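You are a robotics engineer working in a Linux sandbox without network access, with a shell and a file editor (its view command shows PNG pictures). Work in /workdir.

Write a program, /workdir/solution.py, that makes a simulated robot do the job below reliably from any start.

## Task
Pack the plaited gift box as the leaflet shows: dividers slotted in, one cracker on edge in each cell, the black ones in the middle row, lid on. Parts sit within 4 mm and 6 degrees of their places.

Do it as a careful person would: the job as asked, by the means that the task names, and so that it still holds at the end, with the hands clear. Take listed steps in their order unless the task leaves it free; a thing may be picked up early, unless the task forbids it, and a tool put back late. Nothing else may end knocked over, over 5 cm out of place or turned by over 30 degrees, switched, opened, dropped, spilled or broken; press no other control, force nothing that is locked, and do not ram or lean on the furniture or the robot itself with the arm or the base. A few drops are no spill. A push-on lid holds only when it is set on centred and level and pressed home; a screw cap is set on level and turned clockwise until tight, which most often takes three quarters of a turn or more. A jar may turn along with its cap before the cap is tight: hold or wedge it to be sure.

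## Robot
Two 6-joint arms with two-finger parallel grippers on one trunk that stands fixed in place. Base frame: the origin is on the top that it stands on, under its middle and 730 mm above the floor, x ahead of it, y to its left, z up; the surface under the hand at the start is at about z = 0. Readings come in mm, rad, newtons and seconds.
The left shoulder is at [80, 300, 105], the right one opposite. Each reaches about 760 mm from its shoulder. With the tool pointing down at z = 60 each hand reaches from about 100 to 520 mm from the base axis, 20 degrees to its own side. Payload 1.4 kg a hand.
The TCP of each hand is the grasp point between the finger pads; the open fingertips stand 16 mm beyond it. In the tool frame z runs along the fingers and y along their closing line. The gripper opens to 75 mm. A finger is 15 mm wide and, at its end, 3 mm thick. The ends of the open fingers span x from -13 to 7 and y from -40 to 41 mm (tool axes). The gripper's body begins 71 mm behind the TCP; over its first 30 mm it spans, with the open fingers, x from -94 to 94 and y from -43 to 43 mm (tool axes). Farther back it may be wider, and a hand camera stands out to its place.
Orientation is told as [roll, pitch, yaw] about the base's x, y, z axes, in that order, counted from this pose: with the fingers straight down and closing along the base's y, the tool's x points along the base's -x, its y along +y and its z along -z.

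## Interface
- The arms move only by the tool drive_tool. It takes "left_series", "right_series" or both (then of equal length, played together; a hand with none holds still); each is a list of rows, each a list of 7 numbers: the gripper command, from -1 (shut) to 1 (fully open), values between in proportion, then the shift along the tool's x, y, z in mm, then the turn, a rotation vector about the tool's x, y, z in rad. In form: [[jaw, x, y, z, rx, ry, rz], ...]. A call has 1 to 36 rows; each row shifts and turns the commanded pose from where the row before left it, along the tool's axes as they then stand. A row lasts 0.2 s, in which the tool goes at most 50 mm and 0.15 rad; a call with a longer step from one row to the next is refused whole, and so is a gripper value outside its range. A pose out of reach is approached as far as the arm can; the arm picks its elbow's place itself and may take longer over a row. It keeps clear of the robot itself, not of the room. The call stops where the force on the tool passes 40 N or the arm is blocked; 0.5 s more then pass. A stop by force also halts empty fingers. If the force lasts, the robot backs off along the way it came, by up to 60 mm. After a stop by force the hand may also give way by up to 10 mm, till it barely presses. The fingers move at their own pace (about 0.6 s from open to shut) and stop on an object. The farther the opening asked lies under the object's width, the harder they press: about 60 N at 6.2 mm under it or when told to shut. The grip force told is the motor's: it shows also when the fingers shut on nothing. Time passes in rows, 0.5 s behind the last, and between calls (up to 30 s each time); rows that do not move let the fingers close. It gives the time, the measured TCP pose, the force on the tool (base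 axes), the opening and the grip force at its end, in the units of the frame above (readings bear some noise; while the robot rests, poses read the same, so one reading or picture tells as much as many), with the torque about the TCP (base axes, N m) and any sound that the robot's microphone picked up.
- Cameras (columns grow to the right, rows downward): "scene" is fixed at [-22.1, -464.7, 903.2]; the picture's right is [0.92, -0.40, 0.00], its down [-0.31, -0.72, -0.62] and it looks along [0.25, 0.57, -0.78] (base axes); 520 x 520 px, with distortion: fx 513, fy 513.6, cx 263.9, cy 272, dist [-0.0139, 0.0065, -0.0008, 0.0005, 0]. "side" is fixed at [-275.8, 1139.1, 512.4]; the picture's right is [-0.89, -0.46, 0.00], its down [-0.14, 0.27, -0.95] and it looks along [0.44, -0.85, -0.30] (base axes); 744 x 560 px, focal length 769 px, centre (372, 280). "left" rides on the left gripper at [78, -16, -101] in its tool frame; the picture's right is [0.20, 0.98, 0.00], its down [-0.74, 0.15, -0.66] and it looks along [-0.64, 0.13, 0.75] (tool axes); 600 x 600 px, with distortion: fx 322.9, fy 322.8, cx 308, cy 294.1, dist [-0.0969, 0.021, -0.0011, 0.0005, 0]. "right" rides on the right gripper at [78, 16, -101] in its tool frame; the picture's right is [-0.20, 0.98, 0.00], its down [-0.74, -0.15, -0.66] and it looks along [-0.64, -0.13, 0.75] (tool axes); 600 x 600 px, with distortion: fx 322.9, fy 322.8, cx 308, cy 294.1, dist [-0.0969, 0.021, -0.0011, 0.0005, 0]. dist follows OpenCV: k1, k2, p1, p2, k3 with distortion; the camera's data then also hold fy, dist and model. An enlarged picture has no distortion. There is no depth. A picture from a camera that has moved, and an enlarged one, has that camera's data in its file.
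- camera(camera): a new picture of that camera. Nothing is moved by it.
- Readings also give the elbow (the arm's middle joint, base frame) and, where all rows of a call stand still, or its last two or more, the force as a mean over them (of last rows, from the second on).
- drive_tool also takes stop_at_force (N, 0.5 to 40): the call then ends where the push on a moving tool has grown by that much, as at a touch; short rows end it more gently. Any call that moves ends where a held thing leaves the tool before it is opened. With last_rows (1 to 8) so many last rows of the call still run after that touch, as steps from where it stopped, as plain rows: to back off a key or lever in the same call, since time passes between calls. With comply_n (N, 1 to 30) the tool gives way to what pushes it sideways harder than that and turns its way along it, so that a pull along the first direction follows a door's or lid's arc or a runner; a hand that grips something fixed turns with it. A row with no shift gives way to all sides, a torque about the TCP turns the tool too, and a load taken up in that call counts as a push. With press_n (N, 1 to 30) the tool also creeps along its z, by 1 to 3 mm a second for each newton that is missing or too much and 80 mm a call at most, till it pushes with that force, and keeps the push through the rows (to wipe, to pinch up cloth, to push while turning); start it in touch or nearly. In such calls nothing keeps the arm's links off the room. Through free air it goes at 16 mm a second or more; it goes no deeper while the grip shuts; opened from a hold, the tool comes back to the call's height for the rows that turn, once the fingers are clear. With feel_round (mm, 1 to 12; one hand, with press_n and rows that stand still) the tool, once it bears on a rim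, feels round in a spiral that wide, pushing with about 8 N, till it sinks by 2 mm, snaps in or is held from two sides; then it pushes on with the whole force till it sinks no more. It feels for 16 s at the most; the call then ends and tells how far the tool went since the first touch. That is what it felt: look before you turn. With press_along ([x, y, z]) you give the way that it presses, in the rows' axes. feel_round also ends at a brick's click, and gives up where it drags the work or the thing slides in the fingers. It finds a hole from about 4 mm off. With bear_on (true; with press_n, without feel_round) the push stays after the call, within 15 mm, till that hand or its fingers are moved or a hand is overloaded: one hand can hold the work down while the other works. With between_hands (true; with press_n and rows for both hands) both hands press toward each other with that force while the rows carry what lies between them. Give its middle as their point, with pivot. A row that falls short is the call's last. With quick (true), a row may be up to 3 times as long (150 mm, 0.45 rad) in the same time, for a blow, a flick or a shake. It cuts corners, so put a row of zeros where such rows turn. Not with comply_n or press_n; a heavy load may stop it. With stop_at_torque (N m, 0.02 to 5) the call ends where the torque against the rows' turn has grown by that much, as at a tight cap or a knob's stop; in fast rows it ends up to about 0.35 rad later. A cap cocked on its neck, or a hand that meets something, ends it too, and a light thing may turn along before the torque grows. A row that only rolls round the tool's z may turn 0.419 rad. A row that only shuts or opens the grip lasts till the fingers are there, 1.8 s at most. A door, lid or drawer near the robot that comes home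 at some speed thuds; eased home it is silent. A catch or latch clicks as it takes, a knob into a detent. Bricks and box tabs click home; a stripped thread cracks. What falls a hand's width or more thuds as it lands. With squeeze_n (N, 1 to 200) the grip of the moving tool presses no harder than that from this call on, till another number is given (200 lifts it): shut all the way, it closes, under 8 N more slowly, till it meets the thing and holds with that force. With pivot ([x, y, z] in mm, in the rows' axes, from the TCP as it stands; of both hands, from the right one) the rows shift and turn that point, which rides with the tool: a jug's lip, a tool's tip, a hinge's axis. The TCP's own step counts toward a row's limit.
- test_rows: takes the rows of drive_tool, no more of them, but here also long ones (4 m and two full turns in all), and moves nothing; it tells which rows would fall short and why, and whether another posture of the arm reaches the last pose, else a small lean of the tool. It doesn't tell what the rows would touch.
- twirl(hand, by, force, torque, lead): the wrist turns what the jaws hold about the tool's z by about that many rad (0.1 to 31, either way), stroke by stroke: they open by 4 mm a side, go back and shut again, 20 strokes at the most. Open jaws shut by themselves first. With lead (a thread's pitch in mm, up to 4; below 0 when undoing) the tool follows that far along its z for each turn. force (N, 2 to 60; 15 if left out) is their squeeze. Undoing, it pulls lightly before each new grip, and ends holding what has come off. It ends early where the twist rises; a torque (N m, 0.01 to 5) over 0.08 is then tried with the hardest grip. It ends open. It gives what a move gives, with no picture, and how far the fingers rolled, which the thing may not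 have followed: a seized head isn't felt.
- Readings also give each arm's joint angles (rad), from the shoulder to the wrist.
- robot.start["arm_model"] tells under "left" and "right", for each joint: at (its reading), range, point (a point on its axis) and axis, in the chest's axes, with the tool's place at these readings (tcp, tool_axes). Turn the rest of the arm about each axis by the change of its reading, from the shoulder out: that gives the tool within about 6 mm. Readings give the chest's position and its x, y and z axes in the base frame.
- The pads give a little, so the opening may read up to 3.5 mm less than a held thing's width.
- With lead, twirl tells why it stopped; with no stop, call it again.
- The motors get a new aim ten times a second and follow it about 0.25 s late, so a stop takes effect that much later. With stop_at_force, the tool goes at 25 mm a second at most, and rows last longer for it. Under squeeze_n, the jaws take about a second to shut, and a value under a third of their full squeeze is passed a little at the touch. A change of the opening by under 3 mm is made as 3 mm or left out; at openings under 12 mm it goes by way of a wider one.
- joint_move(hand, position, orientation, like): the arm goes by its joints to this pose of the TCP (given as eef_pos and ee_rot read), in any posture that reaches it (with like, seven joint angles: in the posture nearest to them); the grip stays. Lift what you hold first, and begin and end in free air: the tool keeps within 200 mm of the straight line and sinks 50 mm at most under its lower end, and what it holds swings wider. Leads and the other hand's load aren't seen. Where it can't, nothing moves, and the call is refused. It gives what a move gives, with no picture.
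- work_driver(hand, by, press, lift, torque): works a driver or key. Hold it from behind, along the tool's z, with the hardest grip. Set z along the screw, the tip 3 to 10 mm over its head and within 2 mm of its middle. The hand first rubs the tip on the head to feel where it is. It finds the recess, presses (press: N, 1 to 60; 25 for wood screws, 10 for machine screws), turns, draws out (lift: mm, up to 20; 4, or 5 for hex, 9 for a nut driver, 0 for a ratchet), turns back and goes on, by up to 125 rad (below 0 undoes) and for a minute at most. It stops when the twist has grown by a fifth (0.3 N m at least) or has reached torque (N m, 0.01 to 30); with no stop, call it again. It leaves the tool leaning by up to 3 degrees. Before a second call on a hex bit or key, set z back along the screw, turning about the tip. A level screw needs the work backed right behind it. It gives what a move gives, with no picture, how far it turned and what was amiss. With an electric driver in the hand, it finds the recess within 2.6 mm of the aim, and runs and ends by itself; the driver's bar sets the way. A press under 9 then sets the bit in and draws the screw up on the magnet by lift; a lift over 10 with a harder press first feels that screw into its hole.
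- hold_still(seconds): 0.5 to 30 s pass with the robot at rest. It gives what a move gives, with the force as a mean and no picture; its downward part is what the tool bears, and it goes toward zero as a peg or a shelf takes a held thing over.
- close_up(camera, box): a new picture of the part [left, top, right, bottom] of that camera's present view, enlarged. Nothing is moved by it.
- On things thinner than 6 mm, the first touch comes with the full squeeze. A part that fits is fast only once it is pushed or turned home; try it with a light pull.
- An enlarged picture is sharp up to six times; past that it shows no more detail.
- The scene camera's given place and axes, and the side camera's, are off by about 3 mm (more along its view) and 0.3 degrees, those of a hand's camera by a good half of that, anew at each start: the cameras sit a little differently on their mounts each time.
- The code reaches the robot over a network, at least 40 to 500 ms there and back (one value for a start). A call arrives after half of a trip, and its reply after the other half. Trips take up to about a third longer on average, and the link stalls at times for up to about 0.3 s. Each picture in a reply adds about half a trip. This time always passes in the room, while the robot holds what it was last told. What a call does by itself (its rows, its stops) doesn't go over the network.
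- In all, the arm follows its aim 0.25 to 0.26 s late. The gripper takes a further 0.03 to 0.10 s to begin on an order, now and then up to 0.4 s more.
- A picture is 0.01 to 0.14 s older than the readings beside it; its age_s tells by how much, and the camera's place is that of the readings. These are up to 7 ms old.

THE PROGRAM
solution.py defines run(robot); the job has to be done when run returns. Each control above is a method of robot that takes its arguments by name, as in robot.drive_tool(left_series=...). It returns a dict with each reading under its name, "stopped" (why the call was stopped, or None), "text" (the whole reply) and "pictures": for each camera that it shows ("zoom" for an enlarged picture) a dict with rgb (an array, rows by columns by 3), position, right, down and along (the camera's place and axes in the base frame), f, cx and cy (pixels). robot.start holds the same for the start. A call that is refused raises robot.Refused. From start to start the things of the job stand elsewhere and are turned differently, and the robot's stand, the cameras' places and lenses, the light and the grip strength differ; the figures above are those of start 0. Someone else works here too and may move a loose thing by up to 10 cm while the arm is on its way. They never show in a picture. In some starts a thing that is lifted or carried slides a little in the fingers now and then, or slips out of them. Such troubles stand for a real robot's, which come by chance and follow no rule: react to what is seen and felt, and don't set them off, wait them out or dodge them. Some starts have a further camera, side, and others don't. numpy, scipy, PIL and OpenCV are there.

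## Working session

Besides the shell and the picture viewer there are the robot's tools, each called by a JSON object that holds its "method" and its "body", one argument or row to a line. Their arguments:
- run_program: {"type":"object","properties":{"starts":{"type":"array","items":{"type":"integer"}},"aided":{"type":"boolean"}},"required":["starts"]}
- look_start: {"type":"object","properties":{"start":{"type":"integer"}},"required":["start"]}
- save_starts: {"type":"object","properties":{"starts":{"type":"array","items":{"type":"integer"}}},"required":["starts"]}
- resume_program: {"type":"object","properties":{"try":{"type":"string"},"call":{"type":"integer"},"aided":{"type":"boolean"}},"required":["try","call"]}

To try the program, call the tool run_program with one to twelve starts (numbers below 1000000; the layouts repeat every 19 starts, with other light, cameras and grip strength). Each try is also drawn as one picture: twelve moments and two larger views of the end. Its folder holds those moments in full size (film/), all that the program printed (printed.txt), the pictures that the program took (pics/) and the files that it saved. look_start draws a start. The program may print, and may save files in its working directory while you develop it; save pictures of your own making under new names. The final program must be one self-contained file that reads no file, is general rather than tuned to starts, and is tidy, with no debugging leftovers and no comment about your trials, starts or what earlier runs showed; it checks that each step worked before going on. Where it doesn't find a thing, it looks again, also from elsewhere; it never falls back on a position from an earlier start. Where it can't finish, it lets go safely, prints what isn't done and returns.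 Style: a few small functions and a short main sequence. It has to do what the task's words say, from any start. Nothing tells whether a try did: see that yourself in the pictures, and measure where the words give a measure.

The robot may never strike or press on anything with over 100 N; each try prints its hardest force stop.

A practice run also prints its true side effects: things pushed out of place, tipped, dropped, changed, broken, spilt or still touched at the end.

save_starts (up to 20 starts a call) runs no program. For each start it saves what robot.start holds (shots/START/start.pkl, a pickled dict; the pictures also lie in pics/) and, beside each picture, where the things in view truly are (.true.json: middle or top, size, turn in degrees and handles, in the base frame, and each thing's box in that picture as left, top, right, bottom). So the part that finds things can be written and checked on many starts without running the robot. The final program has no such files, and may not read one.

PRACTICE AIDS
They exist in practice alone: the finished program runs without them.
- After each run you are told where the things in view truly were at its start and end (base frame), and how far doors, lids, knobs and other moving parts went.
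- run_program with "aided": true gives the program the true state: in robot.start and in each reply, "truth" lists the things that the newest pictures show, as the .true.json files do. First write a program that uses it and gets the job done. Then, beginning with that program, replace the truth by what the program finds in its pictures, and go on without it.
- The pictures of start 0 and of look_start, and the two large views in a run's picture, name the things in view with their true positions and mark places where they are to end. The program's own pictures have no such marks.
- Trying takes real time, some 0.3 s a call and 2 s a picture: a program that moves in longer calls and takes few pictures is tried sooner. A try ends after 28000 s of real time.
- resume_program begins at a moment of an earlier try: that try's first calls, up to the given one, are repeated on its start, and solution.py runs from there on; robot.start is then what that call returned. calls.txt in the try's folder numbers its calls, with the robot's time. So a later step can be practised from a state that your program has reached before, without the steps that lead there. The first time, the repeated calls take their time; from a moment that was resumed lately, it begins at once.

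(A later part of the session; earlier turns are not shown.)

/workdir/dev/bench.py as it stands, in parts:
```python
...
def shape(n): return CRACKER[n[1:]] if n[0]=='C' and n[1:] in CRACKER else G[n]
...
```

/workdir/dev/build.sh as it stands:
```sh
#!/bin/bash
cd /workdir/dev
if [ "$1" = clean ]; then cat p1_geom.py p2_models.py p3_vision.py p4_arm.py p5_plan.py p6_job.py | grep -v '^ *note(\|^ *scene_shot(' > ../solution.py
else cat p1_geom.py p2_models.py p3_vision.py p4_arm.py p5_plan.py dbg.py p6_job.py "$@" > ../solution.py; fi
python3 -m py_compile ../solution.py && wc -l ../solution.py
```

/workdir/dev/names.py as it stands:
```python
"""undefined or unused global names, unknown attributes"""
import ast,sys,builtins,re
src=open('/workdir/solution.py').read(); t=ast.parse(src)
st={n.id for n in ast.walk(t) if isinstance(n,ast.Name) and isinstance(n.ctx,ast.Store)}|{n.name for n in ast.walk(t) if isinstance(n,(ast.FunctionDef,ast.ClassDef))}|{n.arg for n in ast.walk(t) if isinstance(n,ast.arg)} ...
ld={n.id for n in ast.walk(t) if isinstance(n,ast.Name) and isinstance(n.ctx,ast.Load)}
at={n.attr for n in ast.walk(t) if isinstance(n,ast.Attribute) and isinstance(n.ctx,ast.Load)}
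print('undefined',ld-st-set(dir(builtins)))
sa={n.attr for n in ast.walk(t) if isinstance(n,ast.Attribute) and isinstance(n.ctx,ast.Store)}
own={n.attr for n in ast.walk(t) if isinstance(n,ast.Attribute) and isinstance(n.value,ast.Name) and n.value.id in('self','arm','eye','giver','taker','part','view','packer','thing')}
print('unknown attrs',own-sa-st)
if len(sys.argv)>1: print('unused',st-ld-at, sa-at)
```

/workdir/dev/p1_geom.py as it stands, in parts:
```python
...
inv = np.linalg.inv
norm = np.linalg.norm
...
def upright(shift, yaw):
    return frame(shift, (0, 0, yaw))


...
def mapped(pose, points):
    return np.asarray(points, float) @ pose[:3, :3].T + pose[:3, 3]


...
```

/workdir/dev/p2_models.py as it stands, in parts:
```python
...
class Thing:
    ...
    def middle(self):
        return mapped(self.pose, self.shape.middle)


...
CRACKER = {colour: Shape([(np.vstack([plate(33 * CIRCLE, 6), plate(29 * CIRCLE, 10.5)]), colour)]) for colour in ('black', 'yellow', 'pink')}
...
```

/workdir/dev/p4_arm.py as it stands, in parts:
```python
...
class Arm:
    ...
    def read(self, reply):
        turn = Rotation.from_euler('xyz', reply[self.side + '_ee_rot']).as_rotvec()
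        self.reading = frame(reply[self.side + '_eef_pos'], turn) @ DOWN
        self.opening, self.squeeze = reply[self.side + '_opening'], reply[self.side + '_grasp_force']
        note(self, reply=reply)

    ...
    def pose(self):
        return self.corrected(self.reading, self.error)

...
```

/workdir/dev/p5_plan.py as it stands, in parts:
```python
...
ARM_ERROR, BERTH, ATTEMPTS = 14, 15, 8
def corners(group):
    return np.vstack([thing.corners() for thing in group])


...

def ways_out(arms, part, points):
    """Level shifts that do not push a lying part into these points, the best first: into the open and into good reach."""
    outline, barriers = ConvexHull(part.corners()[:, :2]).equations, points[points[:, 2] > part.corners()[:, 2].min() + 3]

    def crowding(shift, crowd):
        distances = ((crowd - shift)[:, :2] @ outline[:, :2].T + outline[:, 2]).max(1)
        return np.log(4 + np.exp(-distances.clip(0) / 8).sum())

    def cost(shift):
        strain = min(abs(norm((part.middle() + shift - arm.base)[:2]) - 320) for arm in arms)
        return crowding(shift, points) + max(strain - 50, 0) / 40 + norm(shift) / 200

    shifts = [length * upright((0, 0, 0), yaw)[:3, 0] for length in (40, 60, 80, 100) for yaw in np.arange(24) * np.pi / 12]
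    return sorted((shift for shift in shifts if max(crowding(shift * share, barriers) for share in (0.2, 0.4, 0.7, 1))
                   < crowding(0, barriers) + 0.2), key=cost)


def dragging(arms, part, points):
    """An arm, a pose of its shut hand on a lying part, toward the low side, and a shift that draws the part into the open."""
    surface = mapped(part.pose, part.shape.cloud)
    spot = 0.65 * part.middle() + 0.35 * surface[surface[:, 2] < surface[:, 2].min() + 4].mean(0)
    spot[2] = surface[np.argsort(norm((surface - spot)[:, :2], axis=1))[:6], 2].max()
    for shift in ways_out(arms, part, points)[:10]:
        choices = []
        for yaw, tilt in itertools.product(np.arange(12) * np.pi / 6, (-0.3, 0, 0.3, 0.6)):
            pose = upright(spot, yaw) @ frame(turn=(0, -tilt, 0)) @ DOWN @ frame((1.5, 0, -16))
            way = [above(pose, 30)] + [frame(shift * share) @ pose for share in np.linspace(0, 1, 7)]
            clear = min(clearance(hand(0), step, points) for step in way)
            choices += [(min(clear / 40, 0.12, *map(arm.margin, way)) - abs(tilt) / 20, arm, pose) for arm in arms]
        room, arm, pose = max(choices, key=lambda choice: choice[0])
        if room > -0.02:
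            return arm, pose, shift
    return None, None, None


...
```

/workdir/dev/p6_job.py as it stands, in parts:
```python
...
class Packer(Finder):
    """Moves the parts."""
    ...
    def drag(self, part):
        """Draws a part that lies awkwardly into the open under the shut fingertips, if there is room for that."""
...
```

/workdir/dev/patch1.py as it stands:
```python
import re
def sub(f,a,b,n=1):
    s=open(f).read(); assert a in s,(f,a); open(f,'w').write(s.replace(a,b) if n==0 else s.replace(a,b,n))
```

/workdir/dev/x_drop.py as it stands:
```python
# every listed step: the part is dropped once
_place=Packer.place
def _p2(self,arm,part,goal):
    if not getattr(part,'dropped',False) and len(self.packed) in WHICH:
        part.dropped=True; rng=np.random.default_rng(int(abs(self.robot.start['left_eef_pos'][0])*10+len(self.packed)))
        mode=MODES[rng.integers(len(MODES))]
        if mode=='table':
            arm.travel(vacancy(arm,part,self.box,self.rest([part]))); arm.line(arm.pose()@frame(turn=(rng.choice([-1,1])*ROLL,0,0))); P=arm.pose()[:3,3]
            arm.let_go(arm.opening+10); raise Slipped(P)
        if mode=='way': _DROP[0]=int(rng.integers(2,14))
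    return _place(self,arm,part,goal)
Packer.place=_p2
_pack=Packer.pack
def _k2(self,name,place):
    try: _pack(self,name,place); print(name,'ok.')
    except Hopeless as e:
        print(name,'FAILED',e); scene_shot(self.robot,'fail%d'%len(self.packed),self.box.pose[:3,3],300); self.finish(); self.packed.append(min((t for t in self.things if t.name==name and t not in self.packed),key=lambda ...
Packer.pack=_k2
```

View /workdir/pics/a.png

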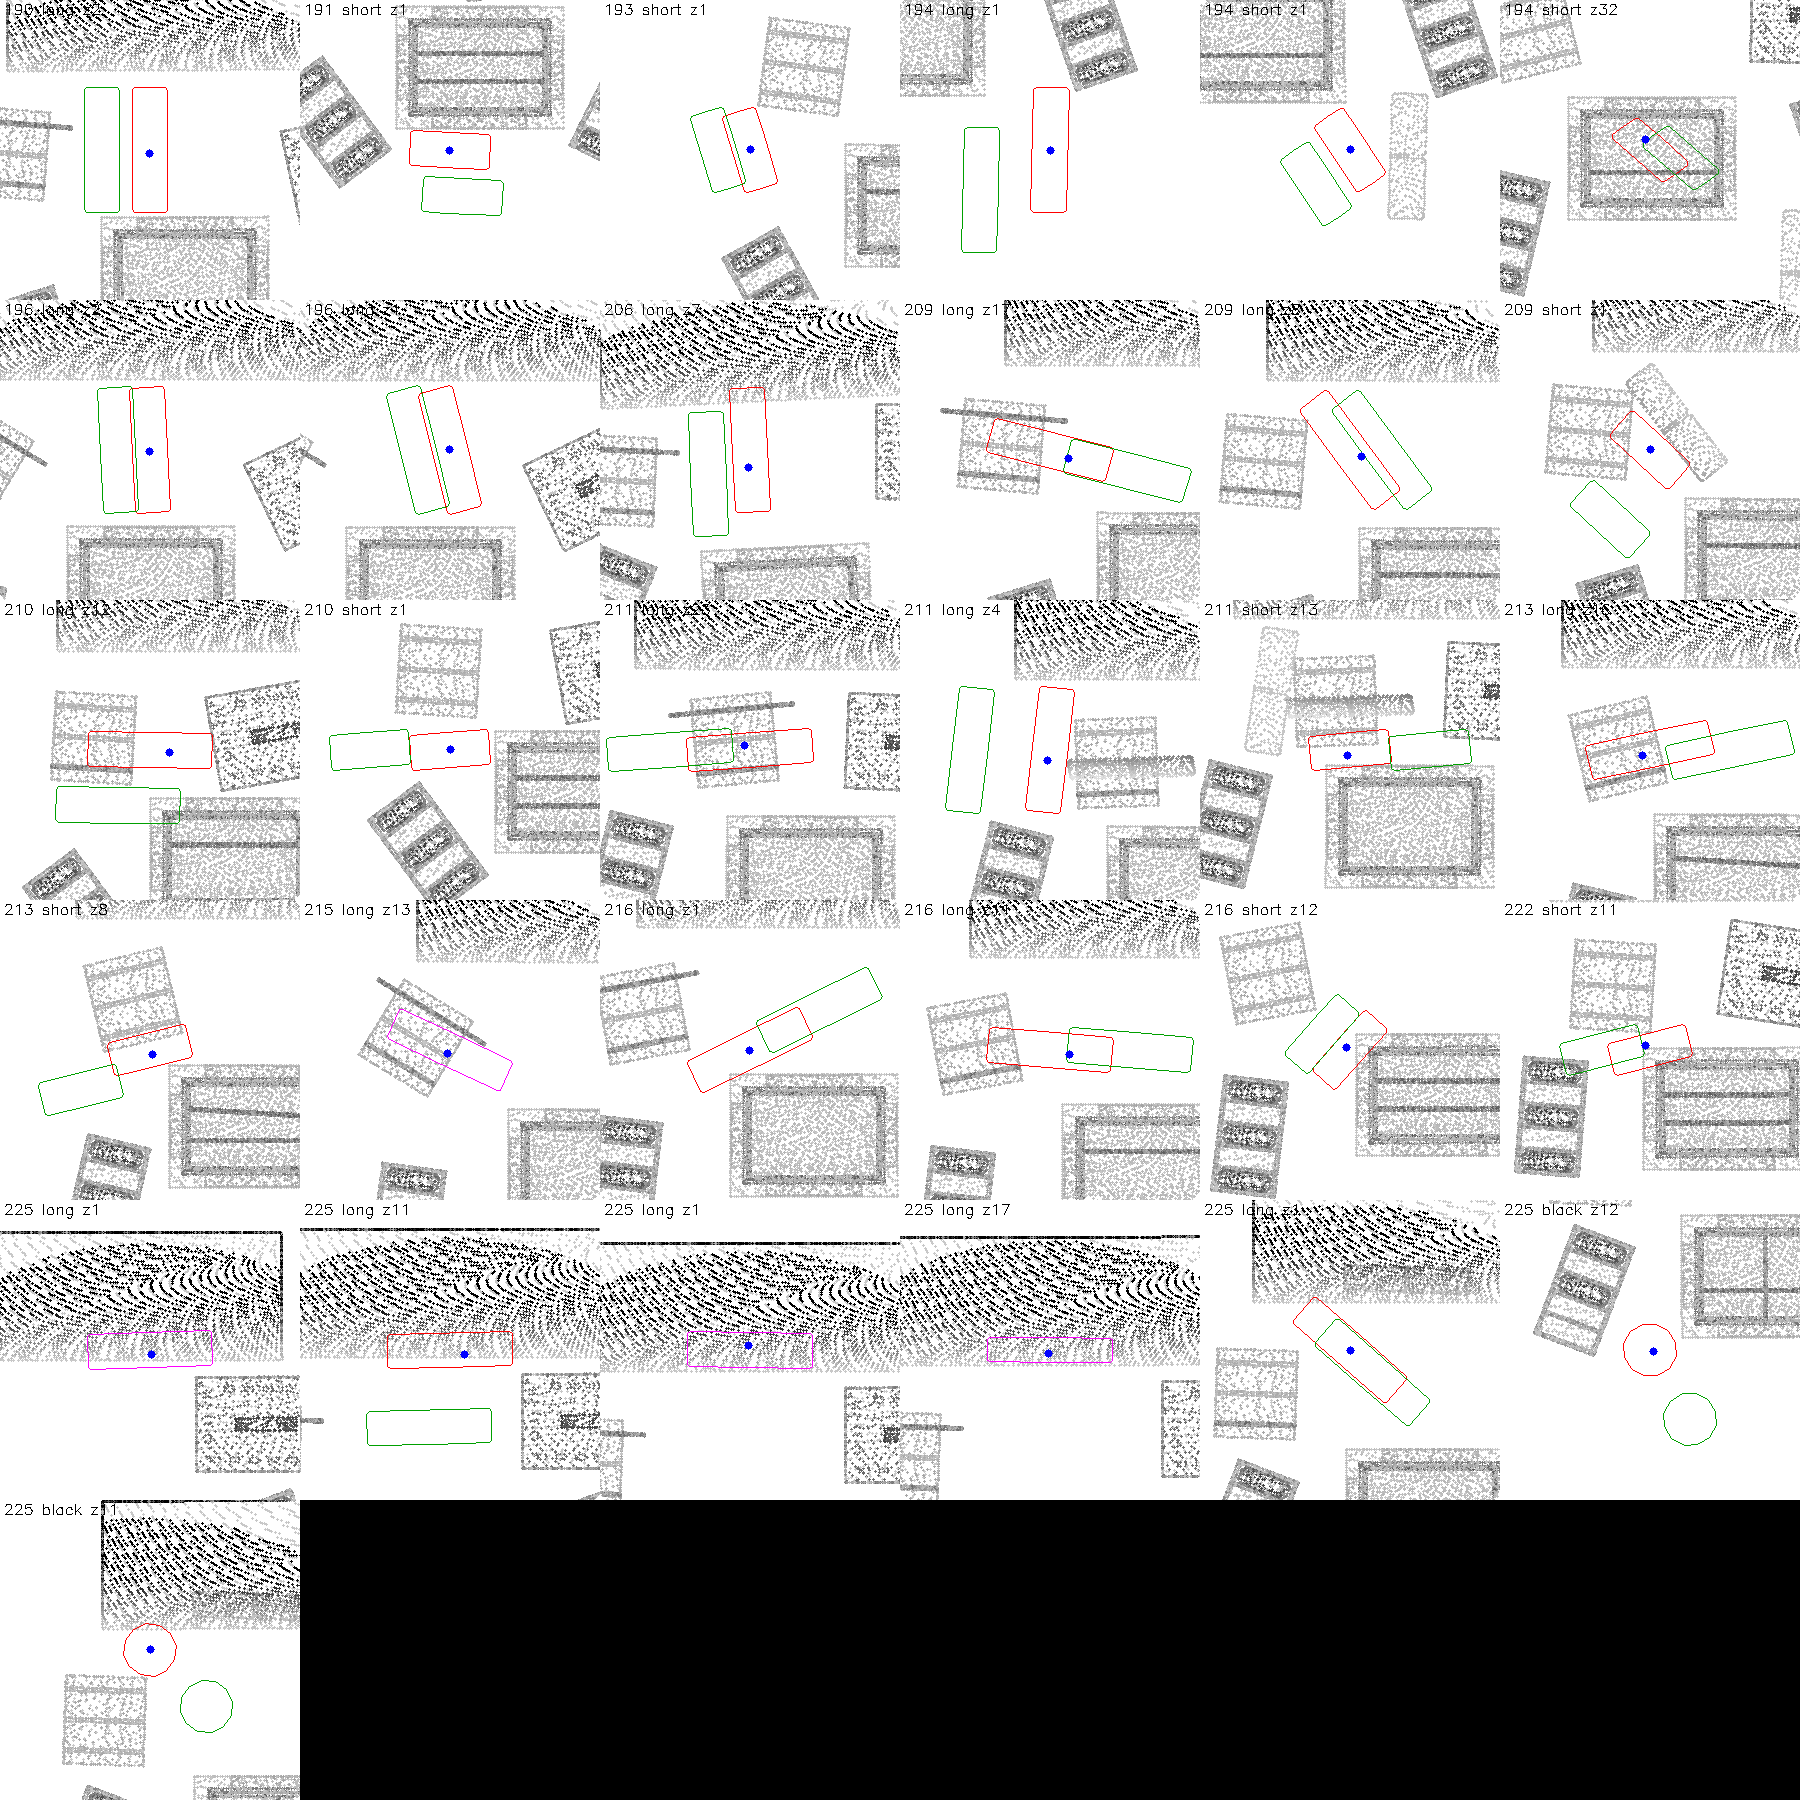

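```bash
cd /workdir/dev; cat > /tmp/p.py <<'E'
from patch1 import sub
s=open('p5_plan.py').read()
a=s.index('def ways_out('); b=s.index('def dragging(')
s=s[:a]+'''def ways_out(arms, part, points):
    """Level shifts that do not push a lying part into these points, the best first: into the open and into good reach."""
    outline, half = ConvexHull(part.corners()[:, :2]).equations, np.ptp(part.shape.corners, axis=0) / 2

    def barriers(shift):
        local = mapped(inv(part.pose), points - shift) - part.shape.middle
        return ((abs(local) < half + 1)[:, ::2].all(1) & (local[:, 1] * np.sign(part.pose[2, 1]) > 4 - half[1])).sum()

    def cost(shift):
        distances = ((points - shift)[:, :2] @ outline[:, :2].T + outline[:, 2]).max(1).clip(0)
        strain = min(abs(norm((part.middle() + shift - arm.base)[:2]) - 320) for arm in arms)
        return np.log(4 + np.exp(-distances / 8).sum()) + max(strain - 50, 0) / 40 + norm(shift) / 200

    shifts = [length * upright((0, 0, 0), yaw)[:3, 0] for length in (30, 50, 75, 100) for yaw in np.arange(24) * np.pi / 12]
    return sorted((shift for shift in shifts if max(barriers(shift * share) for share in (0.2, 0.4, 0.7, 1)) <= barriers(0) + 4), key=cost)


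'''+s[b:]
open('p5_plan.py','w').write(s)
E
PYTHONPATH=. python3 /tmp/p.py; ./build.sh; python3 names.py; PYTHONPATH=.:$PYTHONPATH python3 t_drag.py | awk '{print $NF}' | sort -n | tail -3
```

```text
1607 ../solution.py
undefined set()
unknown attrs {'args'}
3.9s
4.0s
4.2s
```

View /workdir/pics/a.png

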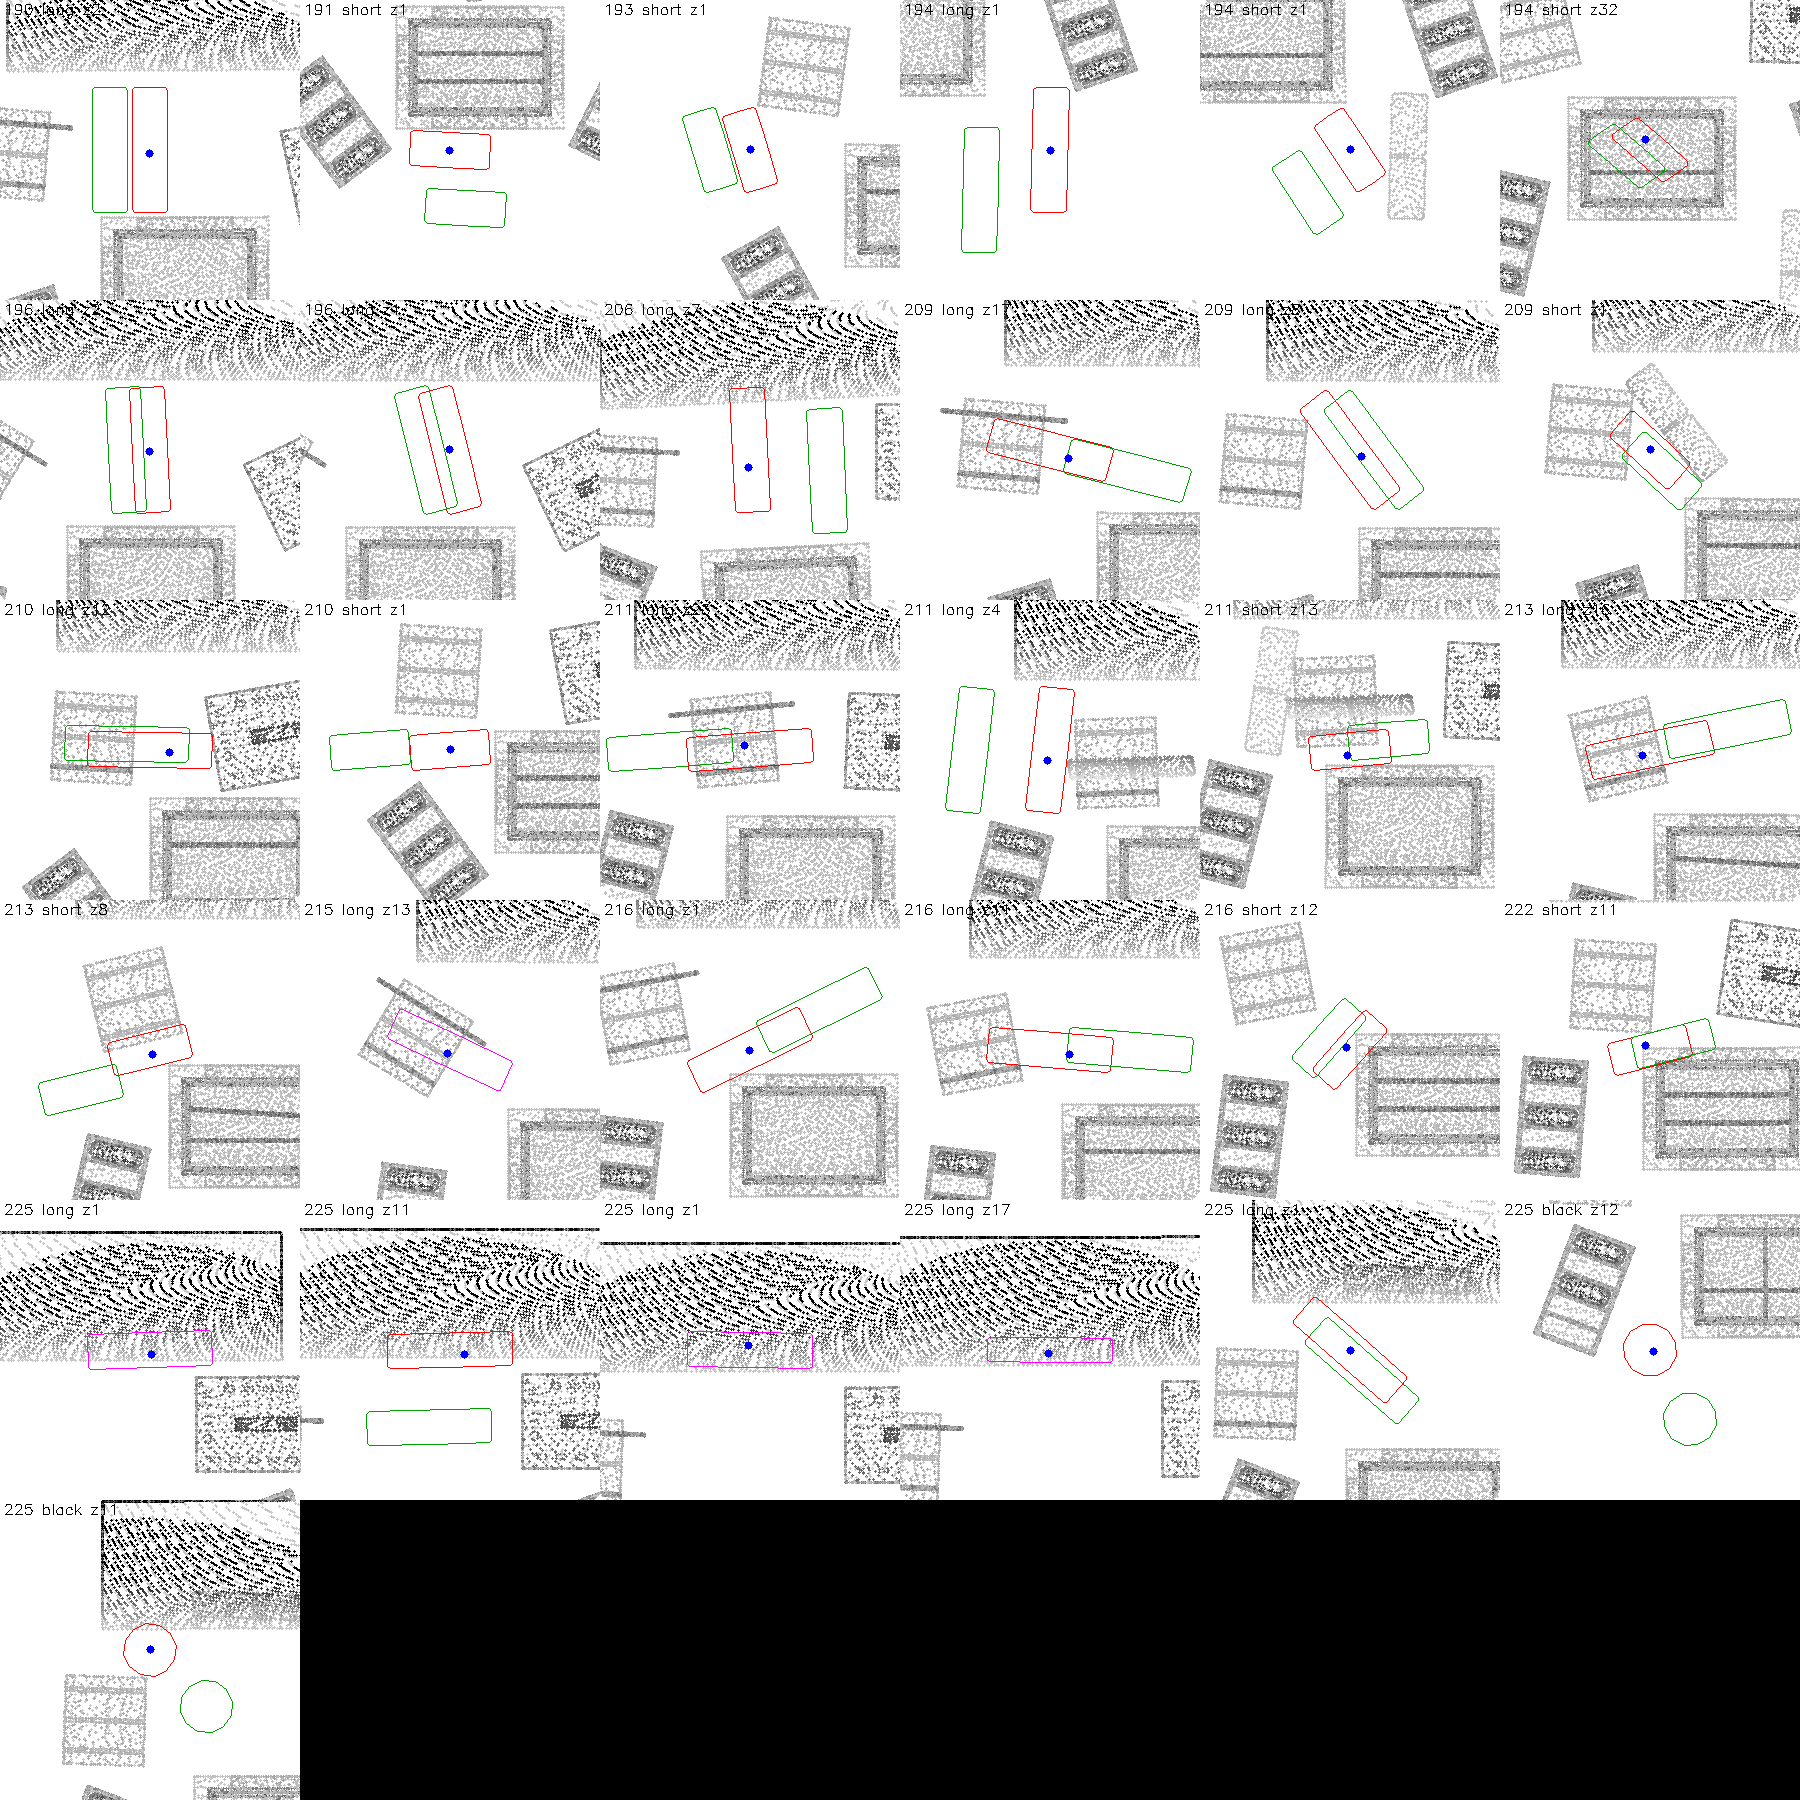

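```bash
cd /workdir/dev; cat > /tmp/sc.py <<'E'
STEPS=STEPS[:4]; MODES=['way']; ATTEMPTS=6; WHICH=(0,1,2,3); ROLL=0.5
_rec=Packer.recover
def _r2(self,part,trouble):
    _rec(self,part,trouble)
    if isinstance(trouble,Slipped) and part.holder is part and abs(part.pose[2,1])>.6 and part.corners()[:,2].min()<25: self.drag(part)
Packer.recover=_r2
_dr=Packer.drag
def _dr2(self,part):
    m=part.middle(); t=abs(part.pose[2,1]); _dr(self,part); print('drag %d %.2f>%.2f'%(norm(part.middle()-m),t,abs(part.pose[2,1])),end='; ')
Packer.drag=_dr2
_pl3=Packer.place
def _p3(self,arm,part,goal):
    MODES[0]='table' if part.name in CRACKER else 'way'
    return _pl3(self,arm,part,goal)
Packer.place=_p3
E
./build.sh x_drop.py /tmp/sc.py; python3 names.py
```

```text
1640 ../solution.py
undefined set()
unknown attrs {'args'}
```

{"method": "run_program", "body": {
  "starts": [209,211,213,216,222,225,226,228],
  "aided": true
}}

```text
start 209: the program ran to its end; ended at 2024 s after 1042 calls; force stops 0; side effects: none; picture: runs/064_start209/film.png
truly, at the start (base frame, mm): plaited lid middle [433.0, -148.0, 36.0], turned -78.0 degrees; long cream divider middle [449.0, 294.0, 27.0], turned -95.0 degrees; long cream divider middle [487.0, 290.0, 27.0], turned -95.0 degrees; short brown divider middle [411.0, 297.0, 27.0], turned -95.0 degrees; black fried cracker middle [149.0, 237.0, 38.0], turned -73.0 degrees; yellow fried cracker middle [202.0, 254.0, 38.0], turned -73.0 degrees; pink fried cracker middle [255.0, 271.0, 38.0], turned -73.0 degrees; pink fried cracker middle [134.0, -159.0, 38.0], turned -60.0 degrees; black fried cracker middle [183.0, -131.0, 38.0], turned -60.0 degrees; yellow fried cracker middle [231.0, -102.0, 38.0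], turned -60.0 degrees; slotted block middle [449.0, 294.0, 9.0], turned -95.0 degrees; orange crank wheel middle [308.0, 445.0, 23.0], turned -90.0 degrees; cooling stand middle [202.0, 254.0, 17.0], turned -73.0 degrees; clear lid middle [445.0, 490.0, 13.0], turned -90.0 degrees; plaited gift box middle [290.0, 70.0, 32.0], turned -90.0 degrees; cooling stand middle [183.0, -131.0, 17.0], turned -60.0 degrees
truly, at the end (base frame, mm): plaited lid middle [433.0, -148.0, 36.0], turned -78.0 degrees; long cream divider middle [307.0, 71.0, 32.0], turned -90.0 degrees; long cream divider middle [272.0, 71.0, 32.0], turned 90.0 degrees; short brown divider middle [289.0, 71.0, 32.0], turned 0.0 degrees; black fried cracker middle [290.0, 111.0, 43.0], turned 90.0 degrees; yellow fried cracker middle [202.0, 254.0, 38.0], turned -73.0 degrees; pink fried cracker middle [255.0, 271.0, 38.0], turned -73.0 degrees; pink fried cracker middle [134.0, -159.0, 38.0], turned -60.0 degrees; black fried cracker middle [183.0, -131.0, 38.0], turned -60.0 degrees; yellow fried cracker middle [231.0, -102.0, 38.0], turned -60.0 degrees
long slip@414,221,141; drag 12 0.98>0.99; long ok.
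long slip@424,187,139; drag 6 0.99>0.99; long ok.
short slip@391,205,145; drag 8 0.94>0.90; short the fingers shut on nothing; drag 77 1.00>1.00; short ok.
black slip@309,-167,160; drag 3 0.99>0.99; black off [-4.8 -1.7 -0. ] box; black off [-4.6 -1.  -0.4] box; black ok.

start 211: the program ran to its end; ended at 2233 s after 912 calls; force stops 0; side effects: none; picture: runs/064_start211/film.png
truly, at the start (base frame, mm): plaited lid middle [457.0, -212.0, 36.0], turned -92.0 degrees; long cream divider middle [461.0, 15.0, 27.0], turned -84.0 degrees; long cream divider middle [499.0, 19.0, 27.0], turned -84.0 degrees; short brown divider middle [423.0, 11.0, 27.0], turned -84.0 degrees; black fried cracker middle [239.0, 162.0, 38.0], turned -104.0 degrees; yellow fried cracker middle [293.0, 148.0, 38.0], turned -104.0 degrees; pink fried cracker middle [348.0, 135.0, 38.0], turned -104.0 degrees; pink fried cracker middle [225.0, -293.0, 38.0], turned -71.0 degrees; black fried cracker middle [278.0, -276.0, 38.0], turned -71.0 degrees; yellow fried cracker middle [332.0, -258.0, 38.0], turned -71.0 degrees; clear lid middle [445.0, 340.0, 13.0], turned -90.0 degrees; orange crank wheel middle [308.0, 295.0, 23.0], turned -90.0 degrees; white gear middle [320.0, 390.0, 6.0], turned -90.0 degrees; cooling stand middle [278.0, -276.0, 17.0], turned -71.0 degrees; brass bush middle [235.0, 320.0, 5.0], turned -90.0 degrees; cooling stand middle [293.0, 148.0, 17.0], turned -104.0 degrees
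truly, at the end (base frame, mm): plaited lid middle [457.0, -212.0, 36.0], turned -92.0 degrees; long cream divider middle [273.0, -82.0, 32.0], turned -90.0 degrees; long cream divider middle [421.0, -33.0, 39.0], turned -79.0 degrees; short brown divider middle [414.0, 20.0, 27.0], turned -79.0 degrees; black fried cracker middle [288.0, -42.0, 43.0], turned 90.0 degrees; yellow fried cracker middle [293.0, 148.0, 38.0], turned -104.0 degrees; pink fried cracker middle [348.0, 135.0, 38.0], turned -104.0 degrees; pink fried cracker middle [225.0, -293.0, 38.0], turned -71.0 degrees; black fried cracker middle [278.0, -276.0, 38.0], turned -71.0 degrees; yellow fried cracker middle [332.0, -258.0, 38.0], turned -71.0 degrees
long slip@370,-40,136; drag 615 0.93>0.67; long the hand is held up; long the long cannot be seen where expected; long the fingers shut on nothing; drag 22 0.64>0.01; long the fingers shut on nothing; drag 33 0.73>0.59; long no hand can get at it; long FAILED no hand can get at it
long slip@386,-46,149; long ok.
short the fingers shut on something else; short FAILED it is not to be found
black slip@454,155,160; drag 6 0.99>1.00; black ok.

start 213: the program ran to its end; ended at 1556 s after 765 calls; force stops 0; side effects: none; picture: runs/064_start213/film.png
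truly, at the start (base frame, mm): plaited lid middle [468.0, -190.0, 36.0], turned -91.0 degrees; long cream divider middle [449.0, 171.0, 27.0], turned -76.0 degrees; long cream divider middle [486.0, 180.0, 27.0], turned -76.0 degrees; short brown divider middle [412.0, 162.0, 27.0], turned -76.0 degrees; black fried cracker middle [146.0, 217.0, 38.0], turned -103.0 degrees; yellow fried cracker middle [201.0, 205.0, 38.0], turned -103.0 degrees; pink fried cracker middle [256.0, 192.0, 38.0], turned -103.0 degrees; pink fried cracker middle [249.0, -229.0, 38.0], turned -71.0 degrees; black fried cracker middle [302.0, -211.0, 38.0], turned -71.0 degrees; yellow fried cracker middle [355.0, -193.0, 38.0], turned -71.0 degrees; orange crank wheel middle [308.0, 395.0, 23.0], turned -90.0 degrees; cooling stand middle [302.0, -211.0, 17.0], turned -71.0 degrees; slotted block middle [449.0, 171.0, 9.0], turned -76.0 degrees; clear lid middle [445.0, 440.0, 13.0], turned -90.0 degrees; brass bush middle [235.0, 420.0, 5.0], turned -90.0 degrees; white gear middle [320.0, 490.0, 6.0], turned -90.0 degrees
truly, at the end (base frame, mm): plaited lid middle [468.0, -190.0, 36.0], turned -91.0 degrees; long cream divider middle [307.0, 20.0, 32.0], turned -89.0 degrees; long cream divider middle [272.0, 20.0, 32.0], turned 91.0 degrees; short brown divider middle [289.0, 20.0, 32.0], turned 1.0 degrees; black fried cracker middle [288.0, 58.0, 43.0], turned 91.0 degrees; yellow fried cracker middle [201.0, 205.0, 38.0], turned -103.0 degrees; pink fried cracker middle [256.0, 192.0, 38.0], turned -103.0 degrees; pink fried cracker middle [249.0, -229.0, 38.0], turned -71.0 degrees; black fried cracker middle [302.0, -211.0, 38.0], turned -71.0 degrees; yellow fried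 cracker middle [355.0, -193.0, 38.0], turned -71.0 degrees
long slip@300,29,132; long ok.
long slip@406,104,138; drag 74 1.00>1.00; long ok.
short slip@392,147,149; short ok.
black slip@170,-143,153; drag 5 0.99>1.00; black off [-2.6 -2.2 -1.7] black; black ok.

start 216: the program ran to its end; ended at 2567 s after 1208 calls; force stops 0; side effects: none; picture: runs/064_start216/film.png
truly, at the start (base frame, mm): plaited lid middle [461.0, -299.0, 36.0], turned -87.0 degrees; long cream divider middle [441.0, 134.0, 27.0], turned -79.0 degrees; long cream divider middle [478.0, 141.0, 27.0], turned -79.0 degrees; short brown divider middle [404.0, 127.0, 27.0], turned -79.0 degrees; black fried cracker middle [182.0, 162.0, 38.0], turned -96.0 degrees; yellow fried cracker middle [237.0, 156.0, 38.0], turned -96.0 degrees; pink fried cracker middle [293.0, 150.0, 38.0], turned -96.0 degrees; pink fried cracker middle [233.0, -325.0, 38.0], turned -57.0 degrees; black fried cracker middle [280.0, -294.0, 38.0], turned -57.0 degrees; yellow fried cracker middle [327.0, -263.0, 38.0], turned -57.0 degrees; clear lid middle [445.0, 340.0, 13.0], turned -90.0 degrees; orange crank wheel middle [308.0, 295.0, 23.0], turned -90.0 degrees; cooling stand middle [280.0, -294.0, 17.0], turned -57.0 degrees; white gear middle [320.0, 390.0, 6.0], turned -90.0 degrees; brass bush middle [235.0, 320.0, 5.0], turned -90.0 degrees; slotted block middle [441.0, 134.0, 9.0], turned -79.0 degrees
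truly, at the end (base frame, mm): plaited lid middle [461.0, -299.0, 36.0], turned -87.0 degrees; long cream divider middle [308.0, -80.0, 32.0], turned -90.0 degrees; long cream divider middle [273.0, -79.0, 32.0], turned 90.0 degrees; short brown divider middle [291.0, -80.0, 32.0], turned 180.0 degrees; black fried cracker middle [290.0, -40.0, 44.0], turned 90.0 degrees; yellow fried cracker middle [237.0, 156.0, 38.0], turned -96.0 degrees; pink fried cracker middle [293.0, 150.0, 38.0], turned -96.0 degrees; pink fried cracker middle [233.0, -325.0, 38.0], turned -57.0 degrees; black fried cracker middle [280.0, -294.0, 38.0], turned -57.0 degrees; yellow fried cracker middle [327.0, -263.0, 38.0], turned -57.0 degrees
long slip@330,-45,142; drag 52 0.98>1.00; long the fingers shut on nothing; long the fingers cannot be seen where expected; long ok.
long slip@389,19,145; drag 15 0.99>0.99; long slip@433,12,116; drag 17 0.99>0.99; long ok.
short slip@335,8,148; drag 16 1.00>1.00; short ok.
black slip@450,-105,152; drag 14 1.00>1.00; black off [-5.3 -0.9 -0.6] box; black off [ 3.1 -0.5 -1.6] black; black ok.

start 222: the program ran to its end; ended at 2136 s after 869 calls; force stops 0; side effects: none; picture: runs/064_start222/film.png
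truly, at the start (base frame, mm): plaited lid middle [453.0, -162.0, 36.0], turned -99.0 degrees; long cream divider middle [444.0, 61.0, 27.0], turned -94.0 degrees; long cream divider middle [482.0, 58.0, 27.0], turned -94.0 degrees; short brown divider middle [406.0, 64.0, 27.0], turned -94.0 degrees; black fried cracker middle [225.0, 144.0, 38.0], turned -95.0 degrees; yellow fried cracker middle [281.0, 139.0, 38.0], turned -95.0 degrees; pink fried cracker middle [337.0, 135.0, 38.0], turned -95.0 degrees; pink fried cracker middle [202.0, -291.0, 38.0], turned -121.0 degrees; black fried cracker middle [250.0, -320.0, 38.0], turned -121.0 degrees; yellow fried cracker middle [298.0, -349.0, 38.0], turned -121.0 degrees; clear lid middle [445.0, 340.0, 13.0], turned -90.0 degrees; orange crank wheel middle [308.0, 295.0, 23.0], turned -90.0 degrees; white gear middle [320.0, 390.0, 6.0], turned -90.0 degrees; cooling stand middle [250.0, -320.0, 17.0], turned -121.0 degrees; brass bush middle [235.0, 320.0, 5.0], turned -90.0 degrees; red rubber pad middle [245.0, 395.0, 5.0], turned -90.0 degrees
truly, at the end (base frame, mm): plaited lid middle [453.0, -162.0, 36.0], turned -99.0 degrees; long cream divider middle [309.0, -80.0, 32.0], turned -90.0 degrees; long cream divider middle [273.0, -82.0, 32.0], turned 90.0 degrees; short brown divider middle [370.0, 5.0, 12.0], turned -52.0 degrees; black fried cracker middle [289.0, -39.0, 43.0], turned 91.0 degrees; yellow fried cracker middle [281.0, 139.0, 38.0], turned -95.0 degrees; pink fried cracker middle [337.0, 135.0, 38.0], turned -95.0 degrees; pink fried cracker middle [202.0, -291.0, 38.0], turned -121.0 degrees; black fried cracker middle [250.0, -320.0, 38.0], turned -121.0 degrees; yellow fried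 cracker middle [298.0, -349.0, 38.0], turned -121.0 degrees
long slip@320,-68,117; long ok.
long slip@278,-70,137; long ok.
short slip@363,-1,155; drag 12 0.95>0.86; short slip@397,-18,49; drag 3 0.87>0.88; short the hand does not get there; drag 8 0.90>0.87; short the hand is held up; drag 5 0.86>0.89; short the hand does not get there; drag 2 0.87>0.88; short the hand does not get there; short FAILED the hand does not get there
black slip@168,57,159; black ok.

start 225: the program ran to its end; ended at 1571 s after 746 calls; force stops 0; side effects: none; picture: runs/064_start225/film.png
truly, at the start (base frame, mm): plaited lid middle [420.0, -230.0, 36.0], turned -90.0 degrees; long cream divider middle [385.0, 186.0, 27.0], turned -93.0 degrees; long cream divider middle [423.0, 184.0, 27.0], turned -93.0 degrees; short brown divider middle [347.0, 188.0, 27.0], turned -93.0 degrees; black fried cracker middle [172.0, 220.0, 38.0], turned -112.0 degrees; yellow fried cracker middle [224.0, 199.0, 38.0], turned -112.0 degrees; pink fried cracker middle [276.0, 178.0, 38.0], turned -112.0 degrees; pink fried cracker middle [206.0, -266.0, 38.0], turned -70.0 degrees; black fried cracker middle [258.0, -247.0, 38.0], turned -70.0 degrees; yellow fried cracker middle [311.0, -227.0, 38.0], turned -70.0 degrees; clear lid middle [395.0, 390.0, 13.0], turned -90.0 degrees; slotted block middle [385.0, 186.0, 9.0], turned -93.0 degrees; cooling stand middle [258.0, -247.0, 17.0], turned -70.0 degrees; orange crank wheel middle [258.0, 345.0, 23.0], turned -90.0 degrees; white gear middle [270.0, 440.0, 6.0], turned -90.0 degrees; cooling stand middle [224.0, 199.0, 17.0], turned -112.0 degrees
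truly, at the end (base frame, mm): plaited lid middle [420.0, -230.0, 36.0], turned -90.0 degrees; long cream divider middle [259.0, -30.0, 32.0], turned -90.0 degrees; long cream divider middle [224.0, -31.0, 32.0], turned -90.0 degrees; short brown divider middle [311.0, 161.0, 20.0], turned -97.0 degrees; black fried cracker middle [239.0, 10.0, 43.0], turned 90.0 degrees; yellow fried cracker middle [224.0, 199.0, 38.0], turned -112.0 degrees; pink fried cracker middle [276.0, 178.0, 38.0], turned -112.0 degrees; pink fried cracker middle [206.0, -266.0, 38.0], turned -70.0 degrees; black fried cracker middle [258.0, -247.0, 38.0], turned -70.0 degrees; yellow fried cracker middle [311.0, -227.0, 38.0], turned -70.0 degrees
long slip@261,-15,130; long ok.
long slip@301,34,138; drag 1 0.88>0.89; long ok.
short slip@323,147,145; short no hand can get at it; short no hand can get at it; short no hand can get at it; short no hand can get at it; short no hand can get at it; short FAILED no hand can get at it
black slip@408,-46,161; drag 2 0.99>1.00; black ok.

start 226: the program ran to its end; ended at 2842 s after 1421 calls; force stops 0; side effects: none; picture: runs/064_start226/film.png
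truly, at the start (base frame, mm): plaited lid middle [441.0, -96.0, 36.0], turned -96.0 degrees; long cream divider middle [449.0, 204.0, 27.0], turned -99.0 degrees; long cream divider middle [486.0, 199.0, 27.0], turned -99.0 degrees; short brown divider middle [411.0, 210.0, 27.0], turned -99.0 degrees; black fried cracker middle [180.0, 247.0, 38.0], turned -93.0 degrees; yellow fried cracker middle [236.0, 244.0, 38.0], turned -93.0 degrees; pink fried cracker middle [292.0, 241.0, 38.0], turned -93.0 degrees; pink fried cracker middle [173.0, -175.0, 38.0], turned -93.0 degrees; black fried cracker middle [228.0, -178.0, 38.0], turned -93.0 degrees; yellow fried cracker middle [284.0, -181.0, 38.0], turned -93.0 degrees; slotted block middle [449.0, 204.0, 9.0], turned -99.0 degrees; orange crank wheel middle [308.0, 395.0, 23.0], turned -90.0 degrees; clear lid middle [445.0, 440.0, 13.0], turned -90.0 degrees; cooling stand middle [236.0, 244.0, 17.0], turned -93.0 degrees; brass bush middle [235.0, 420.0, 5.0], turned -90.0 degrees; cooling stand middle [228.0, -178.0, 17.0], turned -93.0 degrees
truly, at the end (base frame, mm): plaited lid middle [440.0, -98.0, 36.0], turned -96.0 degrees; long cream divider middle [381.0, 147.0, 2.0], turned -31.0 degrees; long cream divider middle [380.0, 124.0, 6.0], turned -62.0 degrees; short brown divider middle [291.0, 20.0, 32.0], turned 180.0 degrees; black fried cracker middle [291.0, 62.0, 44.0], turned 90.0 degrees; yellow fried cracker middle [236.0, 244.0, 38.0], turned -93.0 degrees; pink fried cracker middle [292.0, 241.0, 38.0], turned -93.0 degrees; pink fried cracker middle [173.0, -175.0, 38.0], turned -93.0 degrees; black fried cracker middle [228.0, -178.0, 38.0], turned -93.0 degrees; yellow fried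 cracker middle [284.0, -181.0, 38.0], turned -93.0 degrees
long slip@432,164,138; drag 5 0.93>0.92; long no hand can get at it; drag 8 0.92>1.00; long the hand is held up; long the fingers shut on nothing; drag 13 0.88>0.88; long the fingers shut on nothing; drag 12 0.88>0.91; long the hand does not get there; long FAILED the hand does not get there
long slip@350,61,141; drag 65 1.00>1.00; long the fingers shut on nothing; drag 84 1.00>1.00; long the fingers shut on nothing; drag 0 1.00>1.00; long the fingers shut on nothing; drag 0 1.00>1.00; long the fingers shut on nothing; drag 0 1.00>1.00; long the fingers shut on nothing; long FAILED the fingers shut on nothing
short slip@356,130,146; drag 17 0.95>0.96; short ok.
black slip@169,-84,160; drag 4 0.98>0.99; black it does not go in; black ok.

start 228: the program ran to its end; ended at 2877 s after 1845 calls; force stops 0; side effects: none; picture: runs/064_start228/film.png
truly, at the start (base frame, mm): plaited lid middle [433.0, -148.0, 36.0], turned -78.0 degrees; long cream divider middle [449.0, 294.0, 27.0], turned -95.0 degrees; long cream divider middle [487.0, 290.0, 27.0], turned -95.0 degrees; short brown divider middle [411.0, 297.0, 27.0], turned -95.0 degrees; black fried cracker middle [149.0, 237.0, 38.0], turned -73.0 degrees; yellow fried cracker middle [202.0, 254.0, 38.0], turned -73.0 degrees; pink fried cracker middle [255.0, 271.0, 38.0], turned -73.0 degrees; pink fried cracker middle [134.0, -159.0, 38.0], turned -60.0 degrees; black fried cracker middle [183.0, -131.0, 38.0], turned -60.0 degrees; yellow fried cracker middle [231.0, -102.0, 38.0], turned -60.0 degrees; slotted block middle [449.0, 294.0, 9.0], turned -95.0 degrees; orange crank wheel middle [308.0, 445.0, 23.0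], turned -90.0 degrees; cooling stand middle [202.0, 254.0, 17.0], turned -73.0 degrees; clear lid middle [445.0, 490.0, 13.0], turned -90.0 degrees; brass bush middle [235.0, 470.0, 5.0], turned -90.0 degrees; plaited gift box middle [290.0, 70.0, 32.0], turned -90.0 degrees
truly, at the end (base frame, mm): plaited lid middle [433.0, -148.0, 36.0], turned -78.0 degrees; long cream divider middle [307.0, 71.0, 32.0], turned 90.0 degrees; long cream divider middle [272.0, 71.0, 32.0], turned 90.0 degrees; short brown divider middle [289.0, 72.0, 32.0], turned -180.0 degrees; black fried cracker middle [289.0, 109.0, 43.0], turned 90.0 degrees; yellow fried cracker middle [202.0, 254.0, 38.0], turned -73.0 degrees; pink fried cracker middle [255.0, 271.0, 38.0], turned -73.0 degrees; pink fried cracker middle [134.0, -159.0, 38.0], turned -60.0 degrees; black fried cracker middle [183.0, -131.0, 38.0], turned -60.0 degrees; yellow fried cracker middle [231.0, -102.0, 38.0], turned -60.0 degrees
long slip@376,173,142; drag 0 0.99>0.99; long the fingers shut on nothing; long ok.
long slip@424,192,145; drag 12 0.99>0.99; long ok.
short slip@379,194,145; drag 7 0.94>0.92; short the fingers shut on nothing; drag 79 1.00>1.00; short it does not go in; short it does not go in; short ok.
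black slip@308,-182,157; drag 3 1.00>1.00; black off [-3.2 -0.6 -2. ] black; black off [-3.8 -1.2 -0.6] box; black ok.
```

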